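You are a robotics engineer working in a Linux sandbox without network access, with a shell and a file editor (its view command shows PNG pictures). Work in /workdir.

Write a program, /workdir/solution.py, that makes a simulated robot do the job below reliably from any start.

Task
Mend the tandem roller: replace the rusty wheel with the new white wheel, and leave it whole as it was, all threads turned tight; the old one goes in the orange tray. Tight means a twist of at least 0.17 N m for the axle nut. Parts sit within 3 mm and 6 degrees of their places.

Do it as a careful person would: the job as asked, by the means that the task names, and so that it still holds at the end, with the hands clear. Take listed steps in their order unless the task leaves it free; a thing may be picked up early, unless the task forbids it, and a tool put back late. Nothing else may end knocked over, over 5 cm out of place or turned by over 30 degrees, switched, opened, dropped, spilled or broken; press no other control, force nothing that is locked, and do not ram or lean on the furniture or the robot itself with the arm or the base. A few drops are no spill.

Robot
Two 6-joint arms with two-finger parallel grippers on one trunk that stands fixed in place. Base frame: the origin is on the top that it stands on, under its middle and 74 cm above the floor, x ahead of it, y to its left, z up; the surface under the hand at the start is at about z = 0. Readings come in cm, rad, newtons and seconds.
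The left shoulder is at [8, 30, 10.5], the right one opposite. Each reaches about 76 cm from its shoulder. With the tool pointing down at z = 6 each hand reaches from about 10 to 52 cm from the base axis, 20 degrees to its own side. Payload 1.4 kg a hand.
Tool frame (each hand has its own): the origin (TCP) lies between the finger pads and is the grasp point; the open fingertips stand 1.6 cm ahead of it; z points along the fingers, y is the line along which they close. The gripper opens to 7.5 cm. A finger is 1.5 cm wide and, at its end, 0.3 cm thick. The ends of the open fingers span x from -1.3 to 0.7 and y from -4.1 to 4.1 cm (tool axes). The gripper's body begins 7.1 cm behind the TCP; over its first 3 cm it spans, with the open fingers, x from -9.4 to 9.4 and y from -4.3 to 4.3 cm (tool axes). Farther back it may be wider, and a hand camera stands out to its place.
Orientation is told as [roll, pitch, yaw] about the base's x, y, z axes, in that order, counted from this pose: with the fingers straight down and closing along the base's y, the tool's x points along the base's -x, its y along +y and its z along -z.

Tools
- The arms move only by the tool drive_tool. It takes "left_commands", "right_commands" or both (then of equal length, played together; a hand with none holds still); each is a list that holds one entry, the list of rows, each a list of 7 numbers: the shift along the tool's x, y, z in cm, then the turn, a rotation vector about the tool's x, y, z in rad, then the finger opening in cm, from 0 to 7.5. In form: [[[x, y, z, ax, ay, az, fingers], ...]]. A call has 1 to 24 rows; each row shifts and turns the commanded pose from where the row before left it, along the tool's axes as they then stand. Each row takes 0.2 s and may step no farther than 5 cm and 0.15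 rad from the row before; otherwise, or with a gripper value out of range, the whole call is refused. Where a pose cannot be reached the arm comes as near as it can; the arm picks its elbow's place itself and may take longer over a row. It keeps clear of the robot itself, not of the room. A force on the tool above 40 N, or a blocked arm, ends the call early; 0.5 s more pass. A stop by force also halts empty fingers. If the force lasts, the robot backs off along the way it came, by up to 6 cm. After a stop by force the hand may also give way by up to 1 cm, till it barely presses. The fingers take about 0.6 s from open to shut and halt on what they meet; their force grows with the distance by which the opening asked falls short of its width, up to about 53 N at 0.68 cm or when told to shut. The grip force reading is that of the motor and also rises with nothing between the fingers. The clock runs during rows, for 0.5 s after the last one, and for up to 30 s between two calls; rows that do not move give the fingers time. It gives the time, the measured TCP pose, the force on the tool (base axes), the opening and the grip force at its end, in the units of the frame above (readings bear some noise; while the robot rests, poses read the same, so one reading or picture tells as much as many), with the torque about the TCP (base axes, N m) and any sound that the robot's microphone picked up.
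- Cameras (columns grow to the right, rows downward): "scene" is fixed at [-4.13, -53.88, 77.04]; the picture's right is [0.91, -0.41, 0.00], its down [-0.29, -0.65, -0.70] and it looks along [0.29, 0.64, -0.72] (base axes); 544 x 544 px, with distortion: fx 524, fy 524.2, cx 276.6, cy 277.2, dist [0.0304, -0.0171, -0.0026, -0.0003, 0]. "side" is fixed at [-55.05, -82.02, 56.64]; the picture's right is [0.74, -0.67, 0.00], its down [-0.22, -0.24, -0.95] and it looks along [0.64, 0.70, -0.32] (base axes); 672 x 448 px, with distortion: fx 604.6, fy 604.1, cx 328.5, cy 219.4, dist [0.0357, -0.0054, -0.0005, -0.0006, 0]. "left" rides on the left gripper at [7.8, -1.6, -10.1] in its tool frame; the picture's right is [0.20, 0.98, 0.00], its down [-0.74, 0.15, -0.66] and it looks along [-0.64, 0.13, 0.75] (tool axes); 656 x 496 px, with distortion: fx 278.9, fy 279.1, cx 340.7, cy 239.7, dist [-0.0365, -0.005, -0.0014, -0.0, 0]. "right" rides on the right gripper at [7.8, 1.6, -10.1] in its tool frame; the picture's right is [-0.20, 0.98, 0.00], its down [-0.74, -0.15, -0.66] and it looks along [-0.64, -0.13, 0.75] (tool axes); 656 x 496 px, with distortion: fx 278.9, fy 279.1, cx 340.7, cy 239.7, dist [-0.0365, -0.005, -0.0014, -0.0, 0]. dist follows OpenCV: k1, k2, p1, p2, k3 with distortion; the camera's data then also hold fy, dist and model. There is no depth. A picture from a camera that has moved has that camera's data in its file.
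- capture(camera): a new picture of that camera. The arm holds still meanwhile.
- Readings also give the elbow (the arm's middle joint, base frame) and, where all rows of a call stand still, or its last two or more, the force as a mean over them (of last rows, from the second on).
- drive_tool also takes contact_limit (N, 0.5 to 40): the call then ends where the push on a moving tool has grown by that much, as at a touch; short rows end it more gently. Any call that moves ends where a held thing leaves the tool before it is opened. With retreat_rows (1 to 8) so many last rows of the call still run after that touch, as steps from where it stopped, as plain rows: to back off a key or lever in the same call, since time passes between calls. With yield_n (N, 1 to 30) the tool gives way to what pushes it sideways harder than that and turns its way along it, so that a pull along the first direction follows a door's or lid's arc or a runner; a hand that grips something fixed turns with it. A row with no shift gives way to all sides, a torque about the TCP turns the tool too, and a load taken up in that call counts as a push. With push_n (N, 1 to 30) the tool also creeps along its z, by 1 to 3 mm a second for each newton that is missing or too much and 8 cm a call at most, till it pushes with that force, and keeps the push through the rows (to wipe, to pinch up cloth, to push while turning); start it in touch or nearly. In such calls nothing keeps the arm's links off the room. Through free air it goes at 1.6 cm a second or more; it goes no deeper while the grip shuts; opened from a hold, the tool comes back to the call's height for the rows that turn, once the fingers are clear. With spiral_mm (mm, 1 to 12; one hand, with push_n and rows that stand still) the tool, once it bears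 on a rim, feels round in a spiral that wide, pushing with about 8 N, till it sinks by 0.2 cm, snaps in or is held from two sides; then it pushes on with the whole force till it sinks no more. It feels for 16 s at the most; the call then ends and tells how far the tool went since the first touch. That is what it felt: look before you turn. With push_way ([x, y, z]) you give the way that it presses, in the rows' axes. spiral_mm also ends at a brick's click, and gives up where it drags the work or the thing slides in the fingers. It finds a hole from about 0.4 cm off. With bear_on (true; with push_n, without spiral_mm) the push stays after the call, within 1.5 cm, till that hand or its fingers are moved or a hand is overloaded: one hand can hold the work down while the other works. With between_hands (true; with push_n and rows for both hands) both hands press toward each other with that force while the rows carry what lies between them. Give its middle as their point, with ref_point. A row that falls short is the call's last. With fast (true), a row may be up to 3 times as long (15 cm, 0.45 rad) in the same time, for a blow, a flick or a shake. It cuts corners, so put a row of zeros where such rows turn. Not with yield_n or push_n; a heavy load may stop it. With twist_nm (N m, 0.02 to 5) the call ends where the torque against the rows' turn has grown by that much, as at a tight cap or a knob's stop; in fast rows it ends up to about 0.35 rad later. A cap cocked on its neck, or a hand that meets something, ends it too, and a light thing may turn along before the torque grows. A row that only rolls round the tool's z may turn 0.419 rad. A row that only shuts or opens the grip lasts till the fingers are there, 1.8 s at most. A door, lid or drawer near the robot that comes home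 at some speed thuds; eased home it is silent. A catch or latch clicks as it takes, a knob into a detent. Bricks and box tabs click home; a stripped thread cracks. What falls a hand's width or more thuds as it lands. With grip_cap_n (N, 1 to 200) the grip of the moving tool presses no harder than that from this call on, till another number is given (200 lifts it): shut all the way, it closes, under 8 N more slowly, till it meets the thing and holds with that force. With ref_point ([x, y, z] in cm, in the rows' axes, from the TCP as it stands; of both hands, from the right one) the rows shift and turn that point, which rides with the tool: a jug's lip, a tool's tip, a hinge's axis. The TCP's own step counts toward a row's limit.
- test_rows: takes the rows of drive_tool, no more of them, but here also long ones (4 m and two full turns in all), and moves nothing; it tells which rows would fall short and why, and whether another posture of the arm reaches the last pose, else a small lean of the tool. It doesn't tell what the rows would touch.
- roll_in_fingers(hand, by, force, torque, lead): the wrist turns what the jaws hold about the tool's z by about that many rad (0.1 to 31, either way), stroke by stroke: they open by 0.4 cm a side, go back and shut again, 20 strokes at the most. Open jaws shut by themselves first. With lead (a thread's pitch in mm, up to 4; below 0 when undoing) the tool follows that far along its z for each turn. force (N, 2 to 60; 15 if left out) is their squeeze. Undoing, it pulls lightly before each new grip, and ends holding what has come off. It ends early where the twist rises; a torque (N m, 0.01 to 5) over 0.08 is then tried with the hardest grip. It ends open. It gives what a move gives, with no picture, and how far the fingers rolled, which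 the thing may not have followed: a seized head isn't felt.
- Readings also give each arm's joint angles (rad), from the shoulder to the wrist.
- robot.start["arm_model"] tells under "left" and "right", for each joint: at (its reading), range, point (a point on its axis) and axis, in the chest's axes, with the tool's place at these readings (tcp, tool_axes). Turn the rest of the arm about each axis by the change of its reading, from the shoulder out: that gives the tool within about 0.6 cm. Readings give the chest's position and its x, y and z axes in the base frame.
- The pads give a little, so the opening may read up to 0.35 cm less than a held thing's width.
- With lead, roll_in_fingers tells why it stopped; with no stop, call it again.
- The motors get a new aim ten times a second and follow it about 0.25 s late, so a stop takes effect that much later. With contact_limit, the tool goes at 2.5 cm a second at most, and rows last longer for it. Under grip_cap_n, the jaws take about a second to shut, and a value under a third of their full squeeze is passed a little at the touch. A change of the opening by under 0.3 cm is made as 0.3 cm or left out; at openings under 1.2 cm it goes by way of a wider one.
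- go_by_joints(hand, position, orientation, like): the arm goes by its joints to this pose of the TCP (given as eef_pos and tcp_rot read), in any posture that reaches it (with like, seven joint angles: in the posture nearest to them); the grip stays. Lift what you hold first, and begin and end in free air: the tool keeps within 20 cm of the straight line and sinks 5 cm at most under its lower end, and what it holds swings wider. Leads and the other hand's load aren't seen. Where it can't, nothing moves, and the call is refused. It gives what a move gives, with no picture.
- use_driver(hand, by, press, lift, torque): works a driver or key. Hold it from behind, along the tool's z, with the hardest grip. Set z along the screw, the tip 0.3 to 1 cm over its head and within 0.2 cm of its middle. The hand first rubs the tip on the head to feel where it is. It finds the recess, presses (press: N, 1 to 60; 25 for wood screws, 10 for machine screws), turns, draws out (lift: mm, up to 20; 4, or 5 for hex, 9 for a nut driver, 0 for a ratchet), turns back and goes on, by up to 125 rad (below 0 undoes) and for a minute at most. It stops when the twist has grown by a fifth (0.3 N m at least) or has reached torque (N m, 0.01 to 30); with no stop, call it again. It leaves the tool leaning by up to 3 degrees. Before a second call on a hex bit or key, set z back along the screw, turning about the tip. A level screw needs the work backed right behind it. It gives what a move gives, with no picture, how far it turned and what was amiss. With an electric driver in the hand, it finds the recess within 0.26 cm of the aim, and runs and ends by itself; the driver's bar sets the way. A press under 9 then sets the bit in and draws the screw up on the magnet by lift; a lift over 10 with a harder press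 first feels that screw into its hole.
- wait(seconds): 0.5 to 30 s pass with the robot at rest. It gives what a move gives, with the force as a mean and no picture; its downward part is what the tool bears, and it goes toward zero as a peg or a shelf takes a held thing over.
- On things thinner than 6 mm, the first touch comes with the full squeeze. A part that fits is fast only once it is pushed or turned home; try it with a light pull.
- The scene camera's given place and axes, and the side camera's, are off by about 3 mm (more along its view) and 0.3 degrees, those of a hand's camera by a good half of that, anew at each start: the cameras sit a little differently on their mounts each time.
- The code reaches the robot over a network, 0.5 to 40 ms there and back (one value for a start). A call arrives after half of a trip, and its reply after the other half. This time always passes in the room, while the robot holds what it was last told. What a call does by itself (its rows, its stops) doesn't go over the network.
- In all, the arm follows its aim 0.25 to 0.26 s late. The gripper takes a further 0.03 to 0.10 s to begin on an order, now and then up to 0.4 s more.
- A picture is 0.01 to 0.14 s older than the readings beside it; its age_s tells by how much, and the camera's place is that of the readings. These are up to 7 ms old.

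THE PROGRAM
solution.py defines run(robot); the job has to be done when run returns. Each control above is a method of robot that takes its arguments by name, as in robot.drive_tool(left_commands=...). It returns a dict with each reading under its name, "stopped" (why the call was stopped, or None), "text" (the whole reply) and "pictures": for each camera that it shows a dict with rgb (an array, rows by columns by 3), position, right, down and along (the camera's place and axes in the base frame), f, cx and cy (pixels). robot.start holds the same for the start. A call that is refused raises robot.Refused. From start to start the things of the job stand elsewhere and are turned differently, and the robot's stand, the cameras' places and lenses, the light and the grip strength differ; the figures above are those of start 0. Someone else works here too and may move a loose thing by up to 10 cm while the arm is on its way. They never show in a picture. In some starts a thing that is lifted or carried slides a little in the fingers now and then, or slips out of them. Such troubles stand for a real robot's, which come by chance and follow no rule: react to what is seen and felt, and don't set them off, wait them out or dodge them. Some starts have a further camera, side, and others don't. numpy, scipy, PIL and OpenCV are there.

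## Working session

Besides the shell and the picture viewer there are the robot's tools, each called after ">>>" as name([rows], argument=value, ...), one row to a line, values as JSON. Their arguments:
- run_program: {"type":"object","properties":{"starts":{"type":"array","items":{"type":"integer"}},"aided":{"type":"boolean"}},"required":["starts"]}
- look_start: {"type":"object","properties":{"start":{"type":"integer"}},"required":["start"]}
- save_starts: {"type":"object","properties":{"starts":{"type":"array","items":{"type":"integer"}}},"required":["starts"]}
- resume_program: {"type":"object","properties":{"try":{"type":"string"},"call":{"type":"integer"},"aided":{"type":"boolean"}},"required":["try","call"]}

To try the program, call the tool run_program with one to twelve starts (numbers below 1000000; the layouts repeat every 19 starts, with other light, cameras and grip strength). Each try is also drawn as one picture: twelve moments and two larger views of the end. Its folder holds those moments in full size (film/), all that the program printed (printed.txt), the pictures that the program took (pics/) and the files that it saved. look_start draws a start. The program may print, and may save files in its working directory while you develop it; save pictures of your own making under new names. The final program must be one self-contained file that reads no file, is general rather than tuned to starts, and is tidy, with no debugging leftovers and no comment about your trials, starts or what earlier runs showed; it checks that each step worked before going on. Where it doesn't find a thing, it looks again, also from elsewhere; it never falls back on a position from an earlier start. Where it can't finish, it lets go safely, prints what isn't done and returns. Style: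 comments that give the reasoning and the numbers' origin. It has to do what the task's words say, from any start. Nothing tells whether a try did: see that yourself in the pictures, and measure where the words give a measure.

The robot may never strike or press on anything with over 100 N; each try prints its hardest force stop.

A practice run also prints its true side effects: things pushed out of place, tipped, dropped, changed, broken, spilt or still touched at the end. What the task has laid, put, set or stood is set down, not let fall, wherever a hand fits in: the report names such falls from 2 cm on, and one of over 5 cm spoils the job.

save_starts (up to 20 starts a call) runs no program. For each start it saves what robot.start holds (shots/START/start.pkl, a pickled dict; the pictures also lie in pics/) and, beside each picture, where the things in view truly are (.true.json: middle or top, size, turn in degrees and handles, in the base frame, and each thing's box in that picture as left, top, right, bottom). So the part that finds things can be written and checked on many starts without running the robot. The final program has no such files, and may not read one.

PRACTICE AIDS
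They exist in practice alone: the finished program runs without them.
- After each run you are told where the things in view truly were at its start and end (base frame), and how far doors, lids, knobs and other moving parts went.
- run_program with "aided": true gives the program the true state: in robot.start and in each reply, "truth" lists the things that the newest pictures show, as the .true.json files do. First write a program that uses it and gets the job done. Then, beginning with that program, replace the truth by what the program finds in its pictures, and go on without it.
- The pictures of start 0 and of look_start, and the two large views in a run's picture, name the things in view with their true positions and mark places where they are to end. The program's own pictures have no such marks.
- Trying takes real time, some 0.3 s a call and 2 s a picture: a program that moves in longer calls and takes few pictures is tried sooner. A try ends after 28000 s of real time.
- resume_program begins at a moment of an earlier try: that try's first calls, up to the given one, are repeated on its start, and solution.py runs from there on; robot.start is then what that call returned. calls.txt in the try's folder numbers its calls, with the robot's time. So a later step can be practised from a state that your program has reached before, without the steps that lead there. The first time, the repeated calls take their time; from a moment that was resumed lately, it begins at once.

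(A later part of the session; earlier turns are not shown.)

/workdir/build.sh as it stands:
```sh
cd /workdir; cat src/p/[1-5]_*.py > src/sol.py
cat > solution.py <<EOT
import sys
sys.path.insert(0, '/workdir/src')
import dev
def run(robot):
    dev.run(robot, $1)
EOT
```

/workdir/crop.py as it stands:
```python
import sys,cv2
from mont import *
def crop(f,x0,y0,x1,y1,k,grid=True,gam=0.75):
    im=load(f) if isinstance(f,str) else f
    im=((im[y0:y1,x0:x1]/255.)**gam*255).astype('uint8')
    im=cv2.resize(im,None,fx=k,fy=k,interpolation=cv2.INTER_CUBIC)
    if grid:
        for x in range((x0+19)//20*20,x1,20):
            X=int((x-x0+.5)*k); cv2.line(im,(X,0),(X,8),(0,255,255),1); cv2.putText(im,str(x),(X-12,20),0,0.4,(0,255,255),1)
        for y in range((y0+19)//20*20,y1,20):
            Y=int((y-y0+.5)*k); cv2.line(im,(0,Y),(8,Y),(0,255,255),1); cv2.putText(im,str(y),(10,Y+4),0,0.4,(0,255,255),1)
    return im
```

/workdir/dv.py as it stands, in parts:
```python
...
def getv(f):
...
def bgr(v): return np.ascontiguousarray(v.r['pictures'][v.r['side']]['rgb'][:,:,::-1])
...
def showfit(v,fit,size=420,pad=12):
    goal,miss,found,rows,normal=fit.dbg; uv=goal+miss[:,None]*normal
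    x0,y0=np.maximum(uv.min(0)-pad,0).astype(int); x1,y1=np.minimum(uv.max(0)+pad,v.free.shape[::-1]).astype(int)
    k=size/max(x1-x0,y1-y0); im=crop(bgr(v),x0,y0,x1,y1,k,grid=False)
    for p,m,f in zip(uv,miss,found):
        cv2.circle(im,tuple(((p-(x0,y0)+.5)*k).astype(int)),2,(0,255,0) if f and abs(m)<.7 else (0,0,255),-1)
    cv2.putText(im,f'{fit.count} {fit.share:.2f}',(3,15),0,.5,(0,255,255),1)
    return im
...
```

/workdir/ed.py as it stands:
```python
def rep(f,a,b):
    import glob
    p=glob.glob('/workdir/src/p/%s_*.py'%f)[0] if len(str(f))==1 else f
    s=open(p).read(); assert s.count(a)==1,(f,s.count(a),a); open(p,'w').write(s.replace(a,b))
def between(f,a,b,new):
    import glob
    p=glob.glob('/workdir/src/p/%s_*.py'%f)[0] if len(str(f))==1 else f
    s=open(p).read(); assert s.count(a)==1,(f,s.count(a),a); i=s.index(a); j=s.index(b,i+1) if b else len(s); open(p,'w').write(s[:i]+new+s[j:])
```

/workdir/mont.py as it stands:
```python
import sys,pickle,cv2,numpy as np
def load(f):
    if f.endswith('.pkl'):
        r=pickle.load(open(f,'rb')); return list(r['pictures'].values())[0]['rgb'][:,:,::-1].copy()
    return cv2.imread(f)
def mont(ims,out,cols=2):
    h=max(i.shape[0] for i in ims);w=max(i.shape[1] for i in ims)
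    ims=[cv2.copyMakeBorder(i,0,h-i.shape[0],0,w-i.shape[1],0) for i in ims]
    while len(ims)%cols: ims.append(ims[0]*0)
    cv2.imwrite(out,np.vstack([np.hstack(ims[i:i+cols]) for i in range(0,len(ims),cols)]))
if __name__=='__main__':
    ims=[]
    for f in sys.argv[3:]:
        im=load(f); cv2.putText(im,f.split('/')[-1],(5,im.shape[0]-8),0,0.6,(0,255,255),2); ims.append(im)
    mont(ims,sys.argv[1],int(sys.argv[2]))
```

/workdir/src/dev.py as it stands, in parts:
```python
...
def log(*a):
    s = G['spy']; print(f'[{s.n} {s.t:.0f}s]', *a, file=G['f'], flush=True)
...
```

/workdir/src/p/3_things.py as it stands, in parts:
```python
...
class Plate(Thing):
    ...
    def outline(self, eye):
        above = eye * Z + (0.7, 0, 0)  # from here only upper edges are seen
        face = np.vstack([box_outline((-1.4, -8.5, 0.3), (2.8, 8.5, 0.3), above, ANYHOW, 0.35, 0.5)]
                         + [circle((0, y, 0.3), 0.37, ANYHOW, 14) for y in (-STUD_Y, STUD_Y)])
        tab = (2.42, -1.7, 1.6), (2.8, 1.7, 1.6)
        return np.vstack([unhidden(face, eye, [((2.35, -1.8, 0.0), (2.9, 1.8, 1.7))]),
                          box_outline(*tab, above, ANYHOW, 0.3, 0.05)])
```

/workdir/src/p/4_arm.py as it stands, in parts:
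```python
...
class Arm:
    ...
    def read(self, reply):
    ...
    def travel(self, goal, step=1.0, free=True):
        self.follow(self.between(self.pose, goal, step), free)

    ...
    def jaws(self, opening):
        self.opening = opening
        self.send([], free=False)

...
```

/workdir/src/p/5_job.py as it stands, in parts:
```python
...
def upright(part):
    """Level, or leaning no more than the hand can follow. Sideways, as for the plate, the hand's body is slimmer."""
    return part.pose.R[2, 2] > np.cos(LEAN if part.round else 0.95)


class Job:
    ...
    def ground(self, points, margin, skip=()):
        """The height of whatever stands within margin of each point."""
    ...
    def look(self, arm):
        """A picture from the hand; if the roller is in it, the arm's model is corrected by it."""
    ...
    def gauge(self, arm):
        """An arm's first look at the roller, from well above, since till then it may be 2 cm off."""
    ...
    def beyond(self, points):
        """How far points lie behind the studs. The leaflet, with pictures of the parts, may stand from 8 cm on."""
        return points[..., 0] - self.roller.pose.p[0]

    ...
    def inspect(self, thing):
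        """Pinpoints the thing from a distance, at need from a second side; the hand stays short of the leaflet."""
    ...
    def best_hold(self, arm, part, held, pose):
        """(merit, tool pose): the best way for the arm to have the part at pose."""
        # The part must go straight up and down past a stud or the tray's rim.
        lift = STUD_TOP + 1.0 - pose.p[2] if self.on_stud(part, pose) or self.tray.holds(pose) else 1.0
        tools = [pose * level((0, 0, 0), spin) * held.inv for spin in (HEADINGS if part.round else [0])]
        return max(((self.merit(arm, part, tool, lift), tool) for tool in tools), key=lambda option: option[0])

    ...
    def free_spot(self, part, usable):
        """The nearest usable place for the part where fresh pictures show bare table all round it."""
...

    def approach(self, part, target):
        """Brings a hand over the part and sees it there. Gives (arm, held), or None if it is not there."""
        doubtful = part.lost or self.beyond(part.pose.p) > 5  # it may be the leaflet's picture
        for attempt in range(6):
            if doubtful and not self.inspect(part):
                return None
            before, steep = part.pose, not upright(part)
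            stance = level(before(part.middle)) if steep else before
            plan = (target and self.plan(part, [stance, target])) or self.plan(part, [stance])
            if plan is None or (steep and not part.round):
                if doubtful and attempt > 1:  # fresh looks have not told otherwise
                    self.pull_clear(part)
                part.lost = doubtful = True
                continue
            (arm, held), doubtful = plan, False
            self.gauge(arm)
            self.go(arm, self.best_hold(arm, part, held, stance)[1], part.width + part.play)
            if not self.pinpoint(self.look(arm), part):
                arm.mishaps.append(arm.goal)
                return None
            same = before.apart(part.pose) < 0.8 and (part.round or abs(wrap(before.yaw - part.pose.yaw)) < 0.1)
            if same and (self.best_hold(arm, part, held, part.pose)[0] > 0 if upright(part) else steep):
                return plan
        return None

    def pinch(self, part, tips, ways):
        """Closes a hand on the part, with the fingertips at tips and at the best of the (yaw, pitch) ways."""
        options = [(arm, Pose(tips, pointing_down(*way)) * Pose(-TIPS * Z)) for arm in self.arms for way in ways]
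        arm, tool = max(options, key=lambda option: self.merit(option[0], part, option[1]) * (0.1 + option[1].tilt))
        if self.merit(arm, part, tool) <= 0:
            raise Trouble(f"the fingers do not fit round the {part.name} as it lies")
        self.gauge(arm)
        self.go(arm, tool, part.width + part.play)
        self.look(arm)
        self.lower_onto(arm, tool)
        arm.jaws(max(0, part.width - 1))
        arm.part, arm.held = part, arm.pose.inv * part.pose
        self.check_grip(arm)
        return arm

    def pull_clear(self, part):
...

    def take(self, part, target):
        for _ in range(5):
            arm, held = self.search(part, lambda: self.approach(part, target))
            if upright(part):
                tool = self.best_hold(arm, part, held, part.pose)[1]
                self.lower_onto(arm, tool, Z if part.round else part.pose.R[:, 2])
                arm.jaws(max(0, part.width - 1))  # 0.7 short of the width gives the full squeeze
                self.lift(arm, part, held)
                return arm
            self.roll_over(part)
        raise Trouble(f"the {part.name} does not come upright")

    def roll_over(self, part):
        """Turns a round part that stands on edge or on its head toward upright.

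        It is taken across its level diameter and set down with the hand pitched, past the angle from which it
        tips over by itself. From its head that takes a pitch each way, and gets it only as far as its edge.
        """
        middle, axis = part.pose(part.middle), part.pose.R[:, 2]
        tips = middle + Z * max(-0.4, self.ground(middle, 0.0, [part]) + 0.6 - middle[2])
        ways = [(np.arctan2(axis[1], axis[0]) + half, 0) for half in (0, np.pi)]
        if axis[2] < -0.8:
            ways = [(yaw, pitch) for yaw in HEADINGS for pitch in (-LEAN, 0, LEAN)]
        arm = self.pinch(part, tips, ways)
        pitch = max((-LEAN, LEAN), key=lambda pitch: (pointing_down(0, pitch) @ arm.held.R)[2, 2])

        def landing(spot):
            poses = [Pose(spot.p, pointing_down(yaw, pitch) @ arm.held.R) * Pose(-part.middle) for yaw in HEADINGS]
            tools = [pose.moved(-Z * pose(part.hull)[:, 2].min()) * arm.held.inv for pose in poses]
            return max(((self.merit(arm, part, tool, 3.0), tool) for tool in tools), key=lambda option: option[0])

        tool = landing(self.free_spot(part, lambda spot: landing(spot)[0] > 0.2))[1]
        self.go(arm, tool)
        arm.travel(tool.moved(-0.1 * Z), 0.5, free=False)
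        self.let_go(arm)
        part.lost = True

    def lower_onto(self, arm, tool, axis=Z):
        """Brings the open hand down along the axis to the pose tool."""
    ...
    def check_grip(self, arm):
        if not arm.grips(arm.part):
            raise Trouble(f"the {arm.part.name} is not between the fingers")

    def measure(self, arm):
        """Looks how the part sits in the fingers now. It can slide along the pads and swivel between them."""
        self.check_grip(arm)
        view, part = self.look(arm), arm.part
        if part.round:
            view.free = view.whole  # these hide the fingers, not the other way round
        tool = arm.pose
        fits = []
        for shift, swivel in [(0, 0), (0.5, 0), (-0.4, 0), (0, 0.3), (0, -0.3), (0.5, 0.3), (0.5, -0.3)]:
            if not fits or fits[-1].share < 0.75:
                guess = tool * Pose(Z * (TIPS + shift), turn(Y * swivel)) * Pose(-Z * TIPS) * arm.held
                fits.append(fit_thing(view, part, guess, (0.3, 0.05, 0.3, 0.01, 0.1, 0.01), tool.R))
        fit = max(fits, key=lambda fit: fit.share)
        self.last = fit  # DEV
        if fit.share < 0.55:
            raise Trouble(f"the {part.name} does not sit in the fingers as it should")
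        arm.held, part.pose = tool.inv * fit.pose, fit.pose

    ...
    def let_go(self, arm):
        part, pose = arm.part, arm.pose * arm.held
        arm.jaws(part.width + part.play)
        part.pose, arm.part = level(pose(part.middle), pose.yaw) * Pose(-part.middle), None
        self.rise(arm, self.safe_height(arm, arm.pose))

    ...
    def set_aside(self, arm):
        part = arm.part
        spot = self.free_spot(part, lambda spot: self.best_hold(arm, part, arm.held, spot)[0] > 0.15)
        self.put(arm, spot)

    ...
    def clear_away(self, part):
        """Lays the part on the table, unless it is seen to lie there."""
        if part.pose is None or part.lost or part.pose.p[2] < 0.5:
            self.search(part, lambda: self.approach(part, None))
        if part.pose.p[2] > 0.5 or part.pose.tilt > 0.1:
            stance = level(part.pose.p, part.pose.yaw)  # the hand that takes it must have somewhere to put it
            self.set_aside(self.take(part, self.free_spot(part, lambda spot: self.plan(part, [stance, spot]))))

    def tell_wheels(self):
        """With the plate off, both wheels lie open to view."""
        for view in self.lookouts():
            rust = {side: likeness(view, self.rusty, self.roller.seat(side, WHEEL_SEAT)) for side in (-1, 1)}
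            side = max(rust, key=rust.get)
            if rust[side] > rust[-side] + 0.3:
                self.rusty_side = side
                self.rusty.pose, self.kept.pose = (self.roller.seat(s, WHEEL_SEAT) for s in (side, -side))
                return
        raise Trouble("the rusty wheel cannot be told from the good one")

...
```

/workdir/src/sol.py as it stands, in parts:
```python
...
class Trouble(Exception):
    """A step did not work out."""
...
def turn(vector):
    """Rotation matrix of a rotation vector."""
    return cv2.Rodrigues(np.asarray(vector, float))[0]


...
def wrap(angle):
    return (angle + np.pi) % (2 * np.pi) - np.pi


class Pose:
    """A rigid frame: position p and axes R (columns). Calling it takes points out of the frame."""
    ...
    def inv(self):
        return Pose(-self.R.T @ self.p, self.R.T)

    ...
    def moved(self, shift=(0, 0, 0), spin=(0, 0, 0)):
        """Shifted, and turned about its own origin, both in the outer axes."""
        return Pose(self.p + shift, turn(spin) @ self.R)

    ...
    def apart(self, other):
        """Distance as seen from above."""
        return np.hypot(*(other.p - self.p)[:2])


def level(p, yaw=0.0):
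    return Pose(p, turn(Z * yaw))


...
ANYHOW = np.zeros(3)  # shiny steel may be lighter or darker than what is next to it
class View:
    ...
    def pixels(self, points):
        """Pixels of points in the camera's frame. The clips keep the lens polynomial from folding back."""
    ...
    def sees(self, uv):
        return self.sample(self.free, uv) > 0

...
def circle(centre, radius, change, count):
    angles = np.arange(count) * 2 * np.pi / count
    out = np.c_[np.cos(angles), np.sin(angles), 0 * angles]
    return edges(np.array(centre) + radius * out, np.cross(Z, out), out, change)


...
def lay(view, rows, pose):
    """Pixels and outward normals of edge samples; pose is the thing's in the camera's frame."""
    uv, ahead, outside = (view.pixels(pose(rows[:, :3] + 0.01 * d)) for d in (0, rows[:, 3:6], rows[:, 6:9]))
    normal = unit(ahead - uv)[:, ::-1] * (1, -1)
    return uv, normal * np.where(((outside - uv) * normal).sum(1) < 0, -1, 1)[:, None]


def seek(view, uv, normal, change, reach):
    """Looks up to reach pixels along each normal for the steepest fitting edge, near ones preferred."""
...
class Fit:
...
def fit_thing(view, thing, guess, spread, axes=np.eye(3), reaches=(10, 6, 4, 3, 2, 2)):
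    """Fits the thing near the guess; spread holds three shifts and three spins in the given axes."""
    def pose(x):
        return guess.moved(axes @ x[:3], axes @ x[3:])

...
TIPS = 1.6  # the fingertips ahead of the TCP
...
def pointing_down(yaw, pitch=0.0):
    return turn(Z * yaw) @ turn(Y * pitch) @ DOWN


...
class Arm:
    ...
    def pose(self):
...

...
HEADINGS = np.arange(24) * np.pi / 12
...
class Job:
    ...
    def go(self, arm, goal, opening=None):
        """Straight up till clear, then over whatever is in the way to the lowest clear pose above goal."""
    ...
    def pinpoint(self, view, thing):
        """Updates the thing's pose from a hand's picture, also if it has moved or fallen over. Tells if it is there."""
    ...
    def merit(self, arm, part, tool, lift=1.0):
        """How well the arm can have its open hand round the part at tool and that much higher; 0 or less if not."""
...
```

```bash
cd /workdir && awk -F'[][ ]' '$2>=125 && $2<=139' runs/036_start226/log.txt | cut -c1-170; echo; awk -F'[][ ]' '$2>=125 && $2<=137' runs/036_start209/log.txt | cut -c1-170|grep -v travel; echo;  awk -F'[][ ]' '$2>=127 && $2<=138' runs/036_start225/log.txt | cut -c1-170 | grep -v travel; python - <<'E'
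import sys; sys.path.insert(0,'/workdir')
from dv import *
fs=['runs/036_start226/v0158_left.pkl','runs/036_start226/v0160_left.pkl','runs/036_start209/v0140_left.pkl','runs/036_start225/v0142_left.pkl']
import glob
fs=[glob.glob(f.rsplit('_',1)[0]+'_*.pkl')[0] for f in fs]
ims=[bgr(getv(f))[30:380,100:560] for f in fs]
cv2.imwrite('tmp/pl.png',cv2.resize(np.vstack([np.hstack(ims[:2]),np.hstack(ims[2:])]),None,fx=1.4,fy=1.4))
E
```

```text
[127 264s]    jaws 0 [-4.99 -0.9   5.29] yaw -91 tilt 1.1 w 0.0 g 39.7 F [1.6, -0.9, -0.2] T -0.01
[127 264s] PRINT Trouble: DROPPED.
[127 264s] RECOVER left side plate
[129 265s]    jaws 2.18 [-4.99 -0.88  5.29] yaw -91 tilt 1.1 w 2.18 g 0.1 F [0.1, 0.4, 0.2] T -0.01
[130 267s]    travel [-4.99 -0.88  7.56] -> [-4.94 -0.98  7.55] yaw -91 tilt 1.4 w 2.18 g 0.0 F [-0.6, 0.4, -2.9] T 0.0
[130 267s] go left [-9.72  1.24  9.  ] -46 tilt 0
[132 270s] look left 115 0.8 corr [-0.15  0.01  0.17] [ 0.4 -0.3 -0.2] at [-9.75  1.18  9.  ] yaw -46 tilt 0.5 w 7.49
[132 270s]    NOT1 side plate 80 0.58 [-7.57 -0.99  1.23] tilt 0.7 yaw -0.4 0.82 true [-7.4 -1.   0. ] tilt 20 yaw -90.0
[132 270s]    NOT77 side plate 22 0.59 [ -8.28 -11.52   1.39] tilt 0.6 yaw -0.4 0.83 true [-7.4 -1.   0. ] tilt 20 yaw -90.0
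[132 270s]    seen396 side plate 82 0.6 [-7.77 -1.03  1.62] tilt 2.5 yaw -0.8 0.81 true [-7.4 -1.   0. ] tilt 20 yaw -90.0
[132 270s] go left [-9.72  1.24  9.  ] -11 tilt 0
[134 278s] look left 32 0.59 NOFIX [0. 0. 0.] [0. 0. 0.] at [-9.59  1.32  8.93] yaw -11 tilt 0.3 w 7.49
[134 278s]    NOT1 side plate 76 0.6 [-7.56 -0.95  1.25] tilt 1.3 yaw -0.7 0.85 true [-7.4 -1.   0. ] tilt 20 yaw -90.0
[134 278s]    NOT77 side plate 76 0.6 [-7.56 -0.95  1.25] tilt 1.3 yaw -0.7 0.85 true [-7.4 -1.   0. ] tilt 20 yaw -90.0
[134 278s]    seen396 side plate 99 0.74 [-7.73 -0.88  0.95] tilt 16.0 yaw -0.9 0.99 true [-7.4 -1.   0. ] tilt 20 yaw -90.0
[134 278s] go left [-9.82  1.27  9.  ] -46 tilt 0
[136 287s] look left 119 0.83 corr [0.11 0.08 0.02] [-0.1 -0.1  0.5] at [-9.71  1.36  8.83] yaw -45 tilt 0.3 w 7.49
[136 287s]    NOT1 side plate 76 0.56 [-7.62 -0.9   0.86] tilt 14.9 yaw -0.5 0.98 true [-7.4 -1.   0. ] tilt 20 yaw -90.0
[136 287s]    seen77 side plate 82 0.6 [-7.58 -0.98  1.24] tilt 0.4 yaw -0.2 0.82 true [-7.4 -1.   0. ] tilt 20 yaw -90.0
[136 287s]    seen396 side plate 86 0.64 [-7.79 -0.96  1.2 ] tilt 12.8 yaw -0.9 0.95 true [-7.4 -1.   0. ] tilt 20 yaw -90.0
[136 287s] go left [-4.97 -0.99  3.34] -90 tilt 0
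[138 297s] look left 61 0.79 corr [ 0.04  0.04 -0.07] [-0.1  0.  -0. ] at [-4.86 -0.86  5.3 ] yaw -90 tilt 0.1 w 2.22
[138 297s]    seen1 side plate 88 0.77 [-7.46 -0.89  1.45] tilt 0.3 yaw -0.3 0.88 true [-7.4 -1.   0. ] tilt 20 yaw -90.0
[138 297s]    seen77 side plate 88 0.77 [-7.46 -0.89  1.45] tilt 0.3 yaw -0.3 0.88 true [-7.4 -1.   0. ] tilt 20 yaw -90.0
[139 297s] overview scene

[125 270s]    jaws 0 [-2.72  1.36  6.4 ] yaw 90 tilt 0.3 w 0.0 g 41.0 F [2.4, 3.2, 0.3] T 0.07
[125 270s] PRINT Trouble: DROPPED.
[125 270s] RECOVER right side plate
[127 271s]    jaws 2.18 [-2.76  1.31  6.31] yaw 90 tilt 0.3 w 2.18 g 0.0 F [-0.9, -0.8, -1.0] T 0.01
[128 273s] go left [-7.1  3.6  9. ] -54 tilt 0
[128 273s] go right [  8.31 -30.79  12.14] 0 tilt 1
[132 283s] look left 95 0.68 corr [-0.1  -0.02  0.08] [-0.2  0.1 -0.1] at [-7.45  3.58  9.12] yaw -54 tilt 0.3 w 7.47
[132 283s]    seen1 side plate 115 0.79 [-5.43  1.12  1.37] tilt 1.7 yaw 0.7 0.98 true [-5.3  1.1  1.2] tilt 0 yaw -90.0
[132 283s]    seen77 side plate 118 0.81 [-5.43  1.12  1.37] tilt 1.7 yaw 0.7 0.98 true [-5.3  1.1  1.2] tilt 0 yaw -90.0
[132 283s]    seen396 side plate 125 0.84 [-5.3   1.13  1.11] tilt 3.4 yaw 0.1 0.98 true [-5.3  1.1  1.2] tilt 0 yaw -90.0
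[132 283s] go left [-7.17  3.56  9.  ] -54 tilt 0
[134 291s] look left 93 0.67 corr [-0.09 -0.02  0.  ] [ 0.1  0.  -0.1] at [-7.33  3.52  8.98] yaw -54 tilt 0.3 w 7.47
[134 291s]    seen1 side plate 116 0.79 [-5.42  1.12  1.37] tilt 1.6 yaw 0.7 0.99 true [-5.3  1.1  1.2] tilt 0 yaw -90.0
[134 291s]    seen77 side plate 117 0.8 [-5.42  1.12  1.37] tilt 1.7 yaw 0.7 0.99 true [-5.3  1.1  1.2] tilt 0 yaw -90.0
[134 291s]    seen396 side plate 123 0.84 [-5.29  1.14  1.09] tilt 3.6 yaw 0.0 0.99 true [-5.3  1.1  1.2] tilt 0 yaw -90.0
[134 291s] go left [-7.16  3.56  9.  ] -54 tilt 0
[136 299s] look left 96 0.69 corr [-0.02 -0.01  0.01] [-0.  -0.  -0.1] at [-7.23  3.54  9.  ] yaw -54 tilt 0.2 w 7.47
[136 299s]    seen1 side plate 113 0.78 [-5.43  1.12  1.37] tilt 1.5 yaw 0.6 0.99 true [-5.3  1.1  1.2] tilt 0 yaw -90.0
[136 299s]    seen77 side plate 116 0.8 [-5.43  1.12  1.37] tilt 1.5 yaw 0.6 0.99 true [-5.3  1.1  1.2] tilt 0 yaw -90.0
[136 299s]    seen396 side plate 120 0.83 [-5.31  1.14  1.11] tilt 3.6 yaw 0.1 0.98 true [-5.3  1.1  1.2] tilt 0 yaw -90.0
[136 299s] PRINT Trouble: the fingers do not fit round the side plate as it lies.
[136 299s] RECOVER left None

[127 276s]    jaws 0 [-3.93 -3.48  5.59] yaw -90 tilt 0.9 w 0.0 g 38.6 F [1.0, -1.1, -0.4] T 0.0
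[127 276s] PRINT Trouble: DROPPED.
[127 276s] RECOVER left side plate
[129 277s]    jaws 2.18 [-3.91 -3.47  5.6 ] yaw -90 tilt 0.8 w 2.21 g 0.0 F [-0.7, 0.9, 0.3] T 0.01
[130 278s] go right [-7.98 -6.12  9.  ] 60 tilt 0
[130 278s] go left [11.91 28.72 11.91] 0 tilt 1
[134 288s] look right 91 0.68 corr [-0.03 -0.    0.08] [0.3 0.  0. ] at [-7.92 -6.    9.05] yaw 60 tilt 0.2 w 7.5
[134 288s]    seen1 side plate 118 0.79 [-6.11 -3.48  1.46] tilt 0.8 yaw 0.0 0.99 true [-6.  -3.5  1.2] tilt 1 yaw -90.0
[134 288s]    seen77 side plate 118 0.79 [-6.11 -3.48  1.46] tilt 0.8 yaw 0.0 0.99 true [-6.  -3.5  1.2] tilt 1 yaw -90.0
[134 288s]    seen396 side plate 118 0.79 [-6.12 -3.48  1.51] tilt 1.2 yaw -0.1 0.99 true [-6.  -3.5  1.2] tilt 1 yaw -90.0
[134 288s] go right [-7.62 -6.06  9.  ] 60 tilt 0
[136 297s] look right 90 0.67 corr [-0.13  0.1  -0.01] [ 0.1 -0.   0.3] at [-7.75 -5.88  9.03] yaw 60 tilt 0.3 w 7.5
[136 297s]    seen1 side plate 110 0.73 [-6.11 -3.48  1.47] tilt 0.9 yaw 0.1 0.99 true [-6.  -3.5  1.2] tilt 1 yaw -90.0
[136 297s]    seen77 side plate 117 0.78 [-6.11 -3.69  1.44] tilt 0.8 yaw 0.9 0.99 true [-6.  -3.5  1.2] tilt 1 yaw -90.0
[136 297s]    seen396 side plate 112 0.75 [-6.13 -3.48  1.53] tilt 1.4 yaw -0.1 0.99 true [-6.  -3.5  1.2] tilt 1 yaw -90.0
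[136 297s] go right [-7.63 -6.27  9.  ] 60 tilt 0
[138 304s] look right 85 0.65 corr [ 0.    0.06 -0.01] [-0.1 -0.1  0.1] at [-7.71 -6.24  8.84] yaw 60 tilt 0.5 w 7.5
[138 304s]    seen1 side plate 116 0.77 [-6.12 -3.48  1.5 ] tilt 1.1 yaw -0.0 0.99 true [-6.  -3.5  1.2] tilt 1 yaw -90.0
[138 304s]    seen77 side plate 118 0.79 [-6.12 -3.48  1.5 ] tilt 1.1 yaw -0.0 0.99 true [-6.  -3.5  1.2] tilt 1 yaw -90.0
[138 304s]    seen396 side plate 117 0.78 [-6.13 -3.48  1.54] tilt 1.4 yaw -0.1 0.99 true [-6.  -3.5  1.2] tilt 1 yaw -90.0
[138 304s] PRINT Trouble: the fingers do not fit round the side plate as it lies.
[138 304s] RECOVER right None
```

View /workdir/tmp/pl.png

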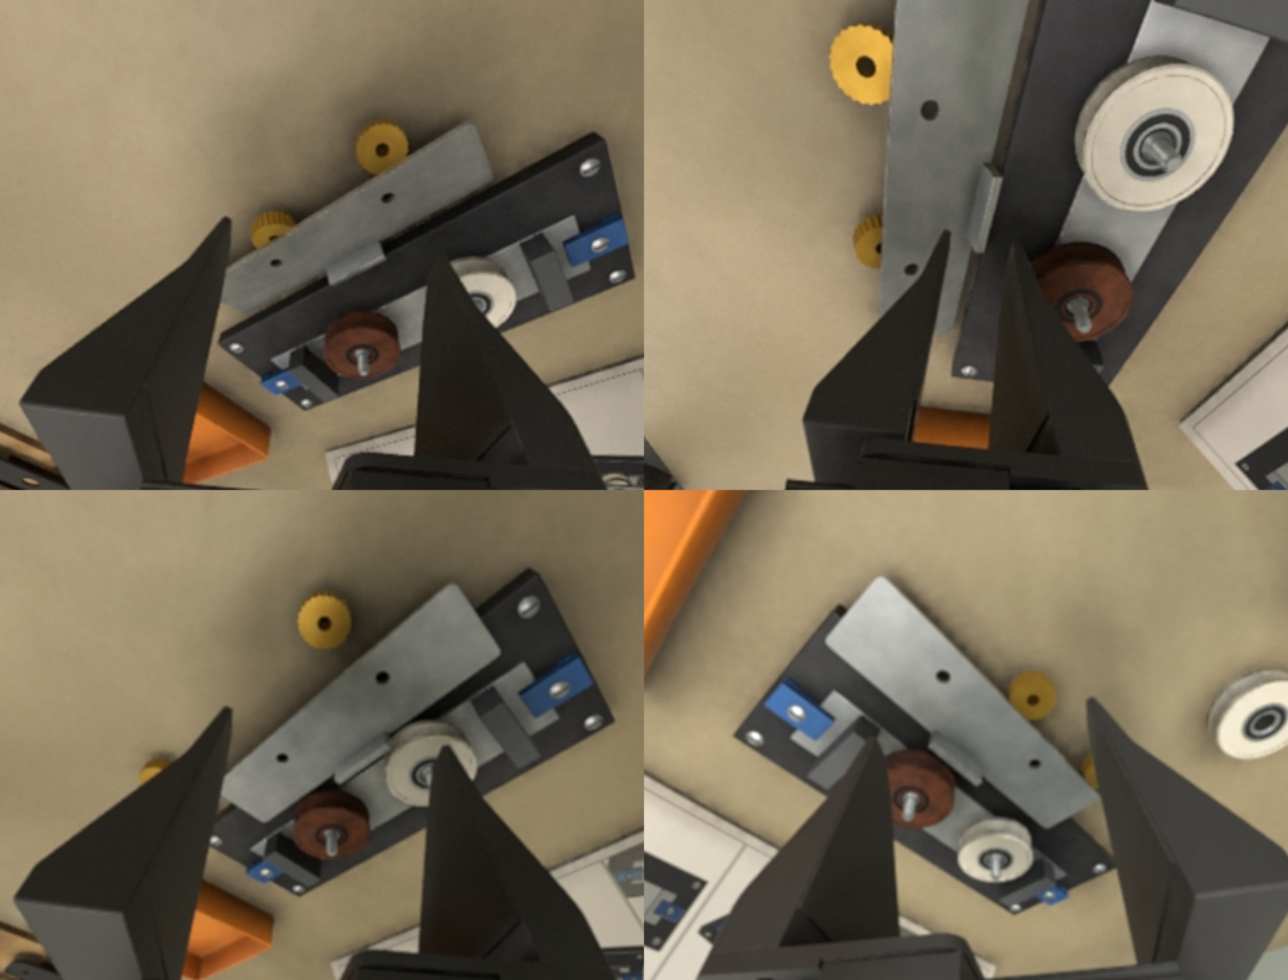

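```bash
cd /workdir && cat tmp/reg.py; cat > tmp/plan3.py <<'E'
import sys; sys.path.insert(0,'/workdir')
from dv import *
import sol,glob
for n in (138,147,158,160,165,174,183):
    v=getv(glob.glob(f'runs/036_start226/v{n:04d}_*.pkl')[0]); j=v.job; j.plate.lost=True; r=j.pinpoint(v,j.plate); part=j.plate
    print(n,r,j.roller.pose.inv(part.pose.p),np.degrees(part.pose.tilt).round(),j.last.count,round(j.last.share,2))
for f in ['runs/036_start209/v0140_*.pkl','runs/036_start225/v0142_*.pkl']:
    v=getv(glob.glob(f)[0]); j=v.job; part=j.plate
    print(f)
    for x in (0,-.35,-.65):
      for y in (-1.3,0,1.3):
        crest = part.pose(np.array((*part.tips[:2], part.solids[-1].top))+(x,y,0))
        yaws = part.pose.yaw + np.array([-0.5, 0.5]) * np.pi
        print(x,y,[round(float(j.merit(a,part,Pose(crest-.3*Z,pointing_down(y))*Pose(-TIPS*Z))),2) for a in j.arms for y in yaws])
E
python tmp/plan3.py; grep -nE "PRINT|STEP 8" runs/036_start223/log.txt | cut -c1-120;  awk -F'[][ ]' '$2>=255 && $2<=330' runs/036_start223/log.txt | cut -c1-210 | grep -E "held|PRINT|seen|go " | head -40
```

```text
"""Offline check of pinpoint on saved hand pictures. usage: reg.py lost(0/1) name-part glob..."""
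import sys; sys.path.insert(0,'/workdir')
from dv import *
import collections, time
lost=int(sys.argv[1]); key=sys.argv[2]; rng=np.random.default_rng(0); out=collections.Counter(); bad=[]; t0=time.time()
step=int(sys.argv[3])
for f in sorted(sum((glob.glob(g) for g in sys.argv[4:]),[]))[::step]:
    v=getv(f); job=v.job
    if v.arm is None or v.arm.part or not v.r['truth'] or v.table is None or not v.arm.fixes: continue
    for a in job.arms: a.mishaps=[]
    for th in [job.spare,job.rusty,job.plate]+job.nuts:
        if key not in th.name and key!='all' or th.pose is None: continue
        nm={'new white wheel':'white wheel'}.get(th.name,th.name)
        c=[t for t in v.r['truth'] if t['name']==nm and 'centre' in t]
        others=[o for o in job.things if o is not th and o.name==th.name and o.pose is not None]
        P=lambda t: v.O(np.array(t['centre'])-v.r['O'])
        c=[t for t in c if all(np.hypot(*(P(t)-o.pose.p)[:2])>1.5 for o in others)]
        if len(c)!=1: continue
        t=c[0]; mid=P(t); tilt=min(t['tilt'],180-t['tilt']) if 'wheel' in nm else t['tilt']
        if (tilt>8)!=bool(lost==2): continue
        if 'wheel' in nm and 2<mid[2]<3 and tilt<8 and job.plate.pose is not None and job.on_stud(job.plate,job.plate.pose): continue
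        uv=v.project(mid+circ((0,0,0),1.0,8))
        if not v.sees(uv[None]).all() or np.linalg.norm(v.pose.p-mid)>27: continue
        keep=th.pose; base=mid-(Z*0.8 if th is not job.plate else 0)
        if th is job.plate:
            if keep.apart(Pose(mid))>1.5: continue
            base=keep.p
            if any(n.pose is not None and n.pose.apart(keep)<5 for n in job.nuts): continue
        th.pose=level((base if lost!=2 else base*(1,1,0))+rng.normal(0,.3+1.0*bool(lost),3)*(1,1,0),keep.yaw); th.lost=bool(lost)
        job.last=None; ok=job.pinpoint(v,th)
        res='none'
        if ok:
            m=th.pose(th.middle); ang=np.degrees(np.arccos(th.pose.R[2,2]))
            res='ok' if np.hypot(*(m-mid)[:2])<0.6 and abs(ang-tilt)<15 else 'WRONG'
        out[th.name,res]+=1
        if res!='ok': bad.append(f'{f[5:]} {th.name} {res} true {v.O.inv(mid)} tilt {t["tilt"]} '+(f'got {v.O.inv(m)} {ang:.0f}' if ok else '')+(f' share {job.last.share:.2f}' if job.last else ''))
        th.pose,th.lost=keep,False
print(sorted(out.items()),f'{time.time()-t0:.0f}s'); print('\n'.join(bad[:int(__import__("os").environ.get("N",20))]))
138 True [-7.65 -1.01  0.98] 18.0 106 0.91
147 True [-7.67 -1.    1.04] 19.0 113 0.93
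158 True [-7.59 -0.98  1.26] 0.0 88 0.62
160 True [-7.67 -1.    0.93] 18.0 104 0.9
165 True [-7.66 -0.94  1.03] 18.0 106 0.91
174 True [-7.65 -1.    1.  ] 18.0 104 0.91
183 True [-7.67 -0.98  0.95] 18.0 105 0.89
runs/036_start209/v0140_*.pkl
0 -1.3 [0.25, -1.0, -1.0, 0.25]
0 0 [-1.0, -1.0, -1.0, -1.0]
0 1.3 [-1.0, -1.0, -1.0, -1.0]
-0.35 -1.3 [0.25, -1.0, -1.0, 0.25]
-0.35 0 [0.2, -1.0, -1.0, -1.0]
-0.35 1.3 [-1.0, -1.0, -1.0, -1.0]
-0.65 -1.3 [0.3, -1.0, -1.0, 0.3]
-0.65 0 [0.2, -1.0, -1.0, 0.2]
-0.65 1.3 [-1.0, -1.0, -1.0, -1.0]
runs/036_start225/v0142_*.pkl
0 -1.3 [-1.0, -1.0, -1.0, -1.0]
0 0 [-1.0, -1.0, -1.0, -1.0]
0 1.3 [-1.0, -1.0, -1.0, -1.0]
-0.35 -1.3 [-1.0, -1.0, -1.0, -1.0]
-0.35 0 [-1.0, -1.0, -1.0, -1.0]
-0.35 1.3 [-1.0, -1.0, -1.0, 0.2]
-0.65 -1.3 [0.2, -1.0, -1.0, 0.2]
-0.65 0 [0.2, -1.0, -1.0, 0.2]
-0.65 1.3 [0.2, -1.0, -1.0, 0.2]
122:[108 243s] PRINT Trouble: DROPPED.
205:[172 327s] === STEP 8 put the side plate back real 646s
219:[184 342s] PRINT Trouble: DROPPED.
252:[205 391s] PRINT Trouble: DROPPED.
365:[326 618s] PRINT Trouble: the side plate does not go on the stud.
566:[532 997s] PRINT done
[256 510s] go left [-14.29   1.97   9.  ] -71 tilt 0
[256 510s] go right [ 12.08 -35.17  12.23] 0 tilt 1
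[262 521s]    seen1 side plate 122 0.81 [-13.13  -0.98  -0.02] tilt 0.8 yaw 0.4 0.97 true [-13.1  -1.    0. ] tilt 0 yaw -90.0
[262 521s]    seen77 side plate 122 0.81 [-13.13  -0.98  -0.02] tilt 0.8 yaw 0.4 0.97 true [-13.1  -1.    0. ] tilt 0 yaw -90.0
[262 521s]    seen396 side plate 123 0.82 [-13.13  -0.98  -0.02] tilt 0.9 yaw 0.4 0.97 true [-13.1  -1.    0. ] tilt 0 yaw -90.0
[262 521s] go left [-10.52  -0.96   2.08] -90 tilt 0
[264 530s]    seen1 side plate 88 0.77 [-13.09  -0.93   0.05] tilt 0.2 yaw 0.6 0.86 true [-13.1  -1.    0. ] tilt 0 yaw -90.0
[264 530s]    seen77 side plate 91 0.78 [-13.1   -0.19   0.06] tilt 0.4 yaw 0.6 0.85 true [-13.1  -1.    0. ] tilt 0 yaw -90.0
[269 537s]    held side plate 71 0.76 [-13.11  -0.18   2.19] tilt 0.2 yaw 0.4 [-0.04 -2.61  2.18] x [-0.01  0.    0.04 -0.    0.   -0.  ] true [-13.1  -0.9   2.1] tilt 0 yaw -90.0
[269 537s] go left [2.61 0.05 5.48] -90 tilt 0
[272 540s]    held side plate 72 0.77 [0.08 0.02 5.64] tilt 0.3 yaw 0.5 [-0.02 -2.6   2.16] x [ 0.02  0.   -0.02  0.    0.    0.  ] true [ 0.1 -0.7  5.6] tilt 0 yaw -89.0
[279 545s]    held side plate 76 0.82 [-0.07  0.22  4.65] tilt 0.3 yaw 0.3 [-0.03 -2.61  2.17] x [-0.01 -0.    0.01 -0.    0.    0.  ] true [-0.  -0.5  4.6] tilt 0 yaw -90.0
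[285 549s]    held side plate 77 0.83 [-0.02  0.17  4.65] tilt 0.1 yaw 0.3 [-0.01 -2.6   2.17] x [ 0.02  0.   -0.   -0.   -0.   -0.  ] true [-0.  -0.6  4.6] tilt 0 yaw -90.0
[291 553s]    held side plate 81 0.87 [0.   0.17 4.65] tilt 0.2 yaw 0.3 [-0.01 -2.6   2.17] x [-0.  0. -0. -0. -0. -0.] true [-0.  -0.6  4.6] tilt 0 yaw -90.0
[293 554s]    held side plate 77 0.83 [0.03 0.09 4.63] tilt 0.5 yaw 0.2 [-0.02 -2.6   2.16] x [-0.01 -0.   -0.01  0.   -0.   -0.  ] true [ 0.1 -0.6  4.6] tilt 0 yaw -90.0
[296 560s]    held side plate 77 0.83 [0.05 0.13 4.68] tilt 0.3 yaw 0.1 [-0.03 -2.61  2.16] x [-0.01 -0.   -0.    0.    0.    0.  ] true [ 0.1 -0.7  4.6] tilt 1 yaw -90.0
[299 566s]    held side plate 77 0.83 [ 0.17 -0.4   4.65] tilt 0.8 yaw 0.2 [-0.03 -2.61  2.16] x [-0.    0.    0.01  0.   -0.   -0.  ] true [ 0.2 -1.1  4.6] tilt 0 yaw -90.0
[302 572s]    held side plate 71 0.76 [-0.21  0.09  4.63] tilt 0.6 yaw 0.0 [-0.02 -2.61  2.17] x [ 0.   -0.01  0.01 -0.    0.    0.  ] true [-0.2 -0.7  4.6] tilt 0 yaw -90.0
[305 578s]    held side plate 76 0.82 [-0.01 -0.04  4.66] tilt 0.6 yaw -0.2 [-0.02 -2.61  2.15] x [ 0.    0.   -0.02 -0.   -0.   -0.  ] true [-0.  -0.9  4.6] tilt 0 yaw -90.0
[308 583s]    held side plate 77 0.83 [0.1  0.12 4.67] tilt 0.5 yaw 0.2 [-0.01 -2.61  2.15] x [ 0.01 -0.   -0.    0.    0.    0.  ] true [ 0.1 -0.7  4.6] tilt 0 yaw -90.0
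[311 589s]    held side plate 74 0.8 [-0.07 -0.15  4.66] tilt 0.4 yaw 0.3 [-0.03 -2.61  2.14] x [-0.02  0.   -0.   -0.    0.   -0.  ] true [-0.  -0.9  4.6] tilt 0 yaw -90.0
[314 595s]    held side plate 79 0.85 [-0.07  0.01  4.68] tilt 0.8 yaw 0.2 [-0.02 -2.6   2.11] x [ 0.01  0.   -0.03 -0.   -0.01 -0.  ] true [-0.  -0.8  4.6] tilt 0 yaw -90.0
[317 601s]    held side plate 75 0.81 [0.   0.02 4.7 ] tilt 0.5 yaw 0.0 [-0.01 -2.6   2.12] x [ 0.01  0.    0.01 -0.    0.    0.  ] true [-0.  -0.8  4.6] tilt 0 yaw -90.0
[320 606s]    held side plate 76 0.82 [ 0.06 -0.04  4.69] tilt 0.3 yaw 0.2 [-0.01 -2.6   2.13] x [-0. -0.  0.  0.  0.  0.] true [ 0.1 -0.8  4.6] tilt 0 yaw -90.0
[323 612s]    held side plate 76 0.82 [-0.05  0.03  4.67] tilt 0.8 yaw 0.2 [-0.03 -2.61  2.14] x [-0.02 -0.    0.01 -0.    0.    0.  ] true [-0.  -0.8  4.6] tilt 0 yaw -90.0
[326 618s]    held side plate 74 0.8 [ 0.04 -0.06  4.68] tilt 0.9 yaw -0.1 [-0.02 -2.6   2.12] x [ 0.01  0.   -0.01 -0.   -0.   -0.  ] true [ 0.1 -0.9  4.6] tilt 0 yaw -90.0
[326 618s] PRINT Trouble: the side plate does not go on the stud.
[329 619s] go left [-11.68 -15.18   2.12] -90 tilt 0
```

```bash
cd /workdir && python - <<'E'
import sys; sys.path.insert(0,'/workdir')
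from dv import *
import glob
ims=[]
for n,dy in ((264,0),(264,.75),(285,0),(285,-.75)):
    v=getv(glob.glob(f'runs/036_start223/v{n:04d}_*.pkl')[0]); j=v.job
    g=j.plate.pose if v.arm.part is None else v.arm.pose*v.arm.held
    f=fit_thing(v,j.plate,g*Pose(Y*dy),(1,1,.3,.03,.03,.1)); print(j.roller.pose.inv(f.pose.p),f.count,f.share,f.evidence)
    ims.append(cv2.copyMakeBorder(im:=showfit(v,f,640),0,640-im.shape[0],0,max(0,640-im.shape[1]),0)[:640,:340])
cv2.imwrite('tmp/pl.png',np.hstack(ims))
E
```

```text
[-13.09  -0.93   0.05] 88 0.7652173913043478 61
[-13.1   -0.19   0.06] 90 0.7692307692307693 63
[-0.02  0.18  4.65] 77 0.8279569892473119 61
[-0.01 -0.56  4.66] 86 0.8958333333333334 76
```

View /workdir/tmp/pl.png

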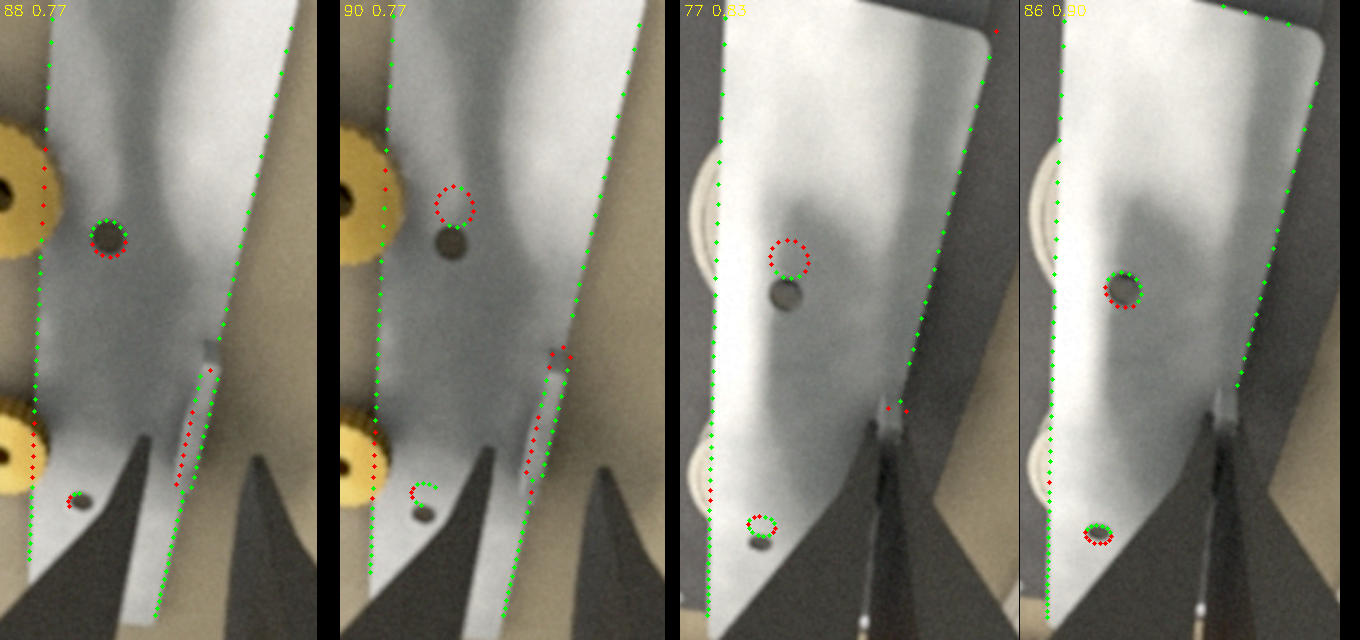

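```bash
cd /workdir && cat > tmp/hole.py <<'E'
import sys; sys.path.insert(0,'/workdir')
from dv import *
import glob,re
out=[]
for d in sorted(glob.glob('runs/03[46]_start*'))[::1]:
    L=open(d+'/log.txt').read().split('\n')
    ns=[int(l[1:].split()[0]) for l in L if 'held side plate' in l][::4][:4]
    for n in ns:
        fs=glob.glob(f'{d}/v{n:04d}_*.pkl')
        if not fs: continue
        v=getv(fs[0]); j=v.job
        if v.arm is None or v.arm.part is not j.plate: continue
        f=fit_thing(v,j.plate,v.arm.pose*v.arm.held,(.3,.3,.3,.03,.03,.1))
        if f.share<.85: continue
        row=[]
        for y in (-3.6,3.6):
            rows=circle((0,y,.3),.34,ANYHOW,24); P=v.pose.inv*f.pose
            uv,nm=lay(v,rows,P)
            if not v.sees(uv[None]).all(): continue
            off,found=seek(v,uv,nm,rows[:,9:],3)
            # px per cm along the normal
            k=((v.pixels(P(rows[:,:3]+.01*rows[:,6:9]))-uv)*nm).sum(1)/.01
            A=np.c_[np.ones(24),rows[:,6:8]]; x=np.linalg.lstsq(A[found],(off/k)[found],rcond=None)[0]
            near=np.linalg.norm(P((0,y,.3)))
            out.append((near,.34+x[0],x[1],x[2]*np.sign(f.pose.inv(v.pose.p)[1]),np.std((off/k-A@x)[found]),f.share))
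o=np.array(out); print(len(o))
for m in (o[:,0]<13.5,o[:,0]>=13.5): print(m.sum(),np.round(np.median(o[m],0),3).tolist(),np.round(np.std(o[m],0),3).tolist())
E
python tmp/hole.py
```

```text
84
42 [12.694, 0.346, -0.007, 0.002, 0.009, 0.914] [0.359, 0.009, 0.01, 0.024, 0.014, 0.041]
42 [16.543, 0.325, -0.003, 0.041, 0.009, 0.914] [0.255, 0.015, 0.016, 0.041, 0.027, 0.041]
```

```bash
cd /workdir && cat > tmp/e3.py <<'E'
import sys; sys.path.insert(0,'/workdir')
from ed import *
rep(3,"circle((0, y, 0.3), 0.37, ANYHOW, 14)","circle((0, y, 0.3), 0.34, ANYHOW, 18)")
between(5,'    def approach(self, part, target):','    def take(self, part, target):','''    def approach(self, part, target):
        """Brings a hand over the part and sees it there. Gives (arm, held), or None if it is not there."""
        for attempt in range(6):
            lost = part.lost
            if (lost or (not attempt and self.beyond(part.pose.p) > 5)) and not self.inspect(part):
                return None  # so far back it may have been the leaflet's picture
            before, steep = part.pose, not upright(part)
            stance = level(before(part.middle)) if steep else before
            plan = (target and self.plan(part, [stance, target])) or self.plan(part, [stance])
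            if plan is None or (steep and not part.round):
                part.lost = True
                if attempt:  # a fresh look has not told otherwise
                    self.pull_clear(part)
                continue
            arm, held = plan
            self.gauge(arm)
            self.go(arm, self.best_hold(arm, part, held, stance)[1], part.width + part.play)
            part.lost = lost  # a lean shows best from close by
            if not self.pinpoint(self.look(arm), part):
                arm.mishaps.append(arm.goal)
                return None
            same = before.apart(part.pose) < 0.8 and (part.round or abs(wrap(before.yaw - part.pose.yaw)) < 0.1)
            if same and (self.best_hold(arm, part, held, part.pose)[0] > 0 if upright(part) else steep):
                return plan
        return None

    def pinch(self, part, spots, ways):
        """Closes a hand on the part, its fingertips at the best of the spots and of the ways (yaw, pitch)."""
        options = [(arm, Pose(spot, pointing_down(*way)) * Pose(-TIPS * Z))
                   for spot in spots for way in ways for arm in self.arms]
        arm, tool = max(options, key=lambda option: self.merit(option[0], part, option[1]) * (0.1 + option[1].tilt))
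        if self.merit(arm, part, tool) <= 0:
            raise Trouble(f"the fingers do not fit round the {part.name} as it lies")
        self.gauge(arm)
        self.go(arm, tool, part.width + part.play)
        self.look(arm)
        self.lower_onto(arm, tool)
        arm.jaws(max(0, part.width - 1))
        arm.part, arm.held = part, arm.pose.inv * part.pose
        self.check_grip(arm)
        return arm

    def pull_clear(self, part):
        """Slides a hemmed-in part toward the open table by its top 0.3 cm, which stand above the base and the nuts.

        The plate's tab may also be taken off its middle, and with the outer finger close to it.
        """
        yaws, offsets = HEADINGS, [(0, 0)]
        if part is self.plate:
            yaws = part.pose.yaw + np.array([-0.5, 0.5]) * np.pi
            offsets = [(x, y) for x in (0, -0.35, -0.6) for y in (0, -1.2, 1.2)]
        spots = [part.pose((part.tips[0] + x, y, part.solids[-1].top)) - 0.3 * Z for x, y in offsets]
        shift = min((turn(Z * yaw) @ X * 2.5 for yaw in HEADINGS),
                    key=lambda shift: self.ground(part.pose(part.hull) + shift, 1.5, [part]).sum())
        arm = self.pinch(part, spots, [(yaw, 0) for yaw in yaws])
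        arm.travel(arm.pose.moved(shift), 0.4, free=False)
        self.let_go(arm)

''')
rep(5,"self.pinch(part, tips, ways)","self.pinch(part, [tips], ways)")
between(5,"        fits = []\n        for shift, swivel","        fit = max(fits, key=lambda fit: fit.share)\n        self.last","""        slips = [(0, 0, 0), (0, 0.5, 0), (0, -0.4, 0), (0, 0, 0.3), (0, 0, -0.3), (0, 0.5, 0.3), (0, 0.5, -0.3)]
        if part is self.plate:  # its long edges fit well even where it is off by a hole's width
            slips += [(-0.7, 0, 0), (0.7, 0, 0)]
        fits = []
        for along, out, swivel in slips:
            guess = tool * Pose((along, 0, TIPS + out), turn(Y * swivel)) * Pose(-Z * TIPS) * arm.held
            fits.append(fit_thing(view, part, guess, (0.3, 0.05, 0.3, 0.01, 0.1, 0.01), tool.R))
            if fits[-1].share > (0.75 if part.round else 0.9):
                break
""")
between(5,"            stance = level(part.pose.p, part.pose.yaw)  # the hand","    def tell_wheels","""            spot = None
            if self.plan(part, [part.pose]):  # the hand that takes it must have somewhere to put it
                spot = self.free_spot(part, lambda spot: self.plan(part, [part.pose, spot]))
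            self.set_aside(self.take(part, spot))

""")
E
python tmp/e3.py; sh build.sh "drops=(0.8, ['plate'])"; awk 'length>120{print FILENAME": "FNR": "length}' src/p/*.py
cat > tmp/held.py <<'E'
import sys; sys.path.insert(0,'/workdir')
from dv import *
import glob,re
out=[]
for d in sorted(glob.glob('runs/03[46]_start*')):
    L=open(d+'/log.txt').read().split('\n')
    for l in [l for l in L if 'held side plate' in l][::3][:6]:
        n=int(l[1:].split()[0]); fs=glob.glob(f'{d}/v{n:04d}_*.pkl')
        v=getv(fs[0]); j=v.job
        if v.arm is None or v.arm.part is not j.plate or 'true [' not in l: continue
        true=np.array(l.split('true [')[1].split(']')[0].split(),float)
        v.free=v.free; j.look=lambda arm: v
        row=[]
        h0=v.arm.held
        for dx in (0,.72,-.72):
            v.arm.held=Pose(X*dx)*h0
            try: j.measure(v.arm); row+=[(j.roller.pose.inv(j.plate.pose.p)-true)[1],j.last.share]
            except Trouble: row+=[9,0]
        out.append(row)
        if max(abs(np.array(row[::2])))>.3: print(d,n,np.round(row,2))
o=np.array(out); print(len(o),np.percentile(o[:,1],[0,10,50,90]),np.percentile(abs(o[:,0]),[50,90,100]))
E
python tmp/held.py
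```

```text
runs/034_start205 218 [0.15 0.86 0.59 0.85 0.16 0.84]
runs/036_start223 269 [0.03 0.95 0.7  0.75 0.03 0.96]
runs/036_start223 285 [0.05 1.   0.74 0.79 0.05 0.99]
runs/036_start223 296 [0.12 0.91 0.79 0.81 0.12 0.91]
runs/036_start223 305 [0.14 0.93 0.84 0.77 0.14 0.93]
runs/036_start223 314 [0.09 0.91 0.79 0.84 0.09 0.91]
67 [0.85 0.89 0.97 1.  ] [0.04 0.12 0.25]
```

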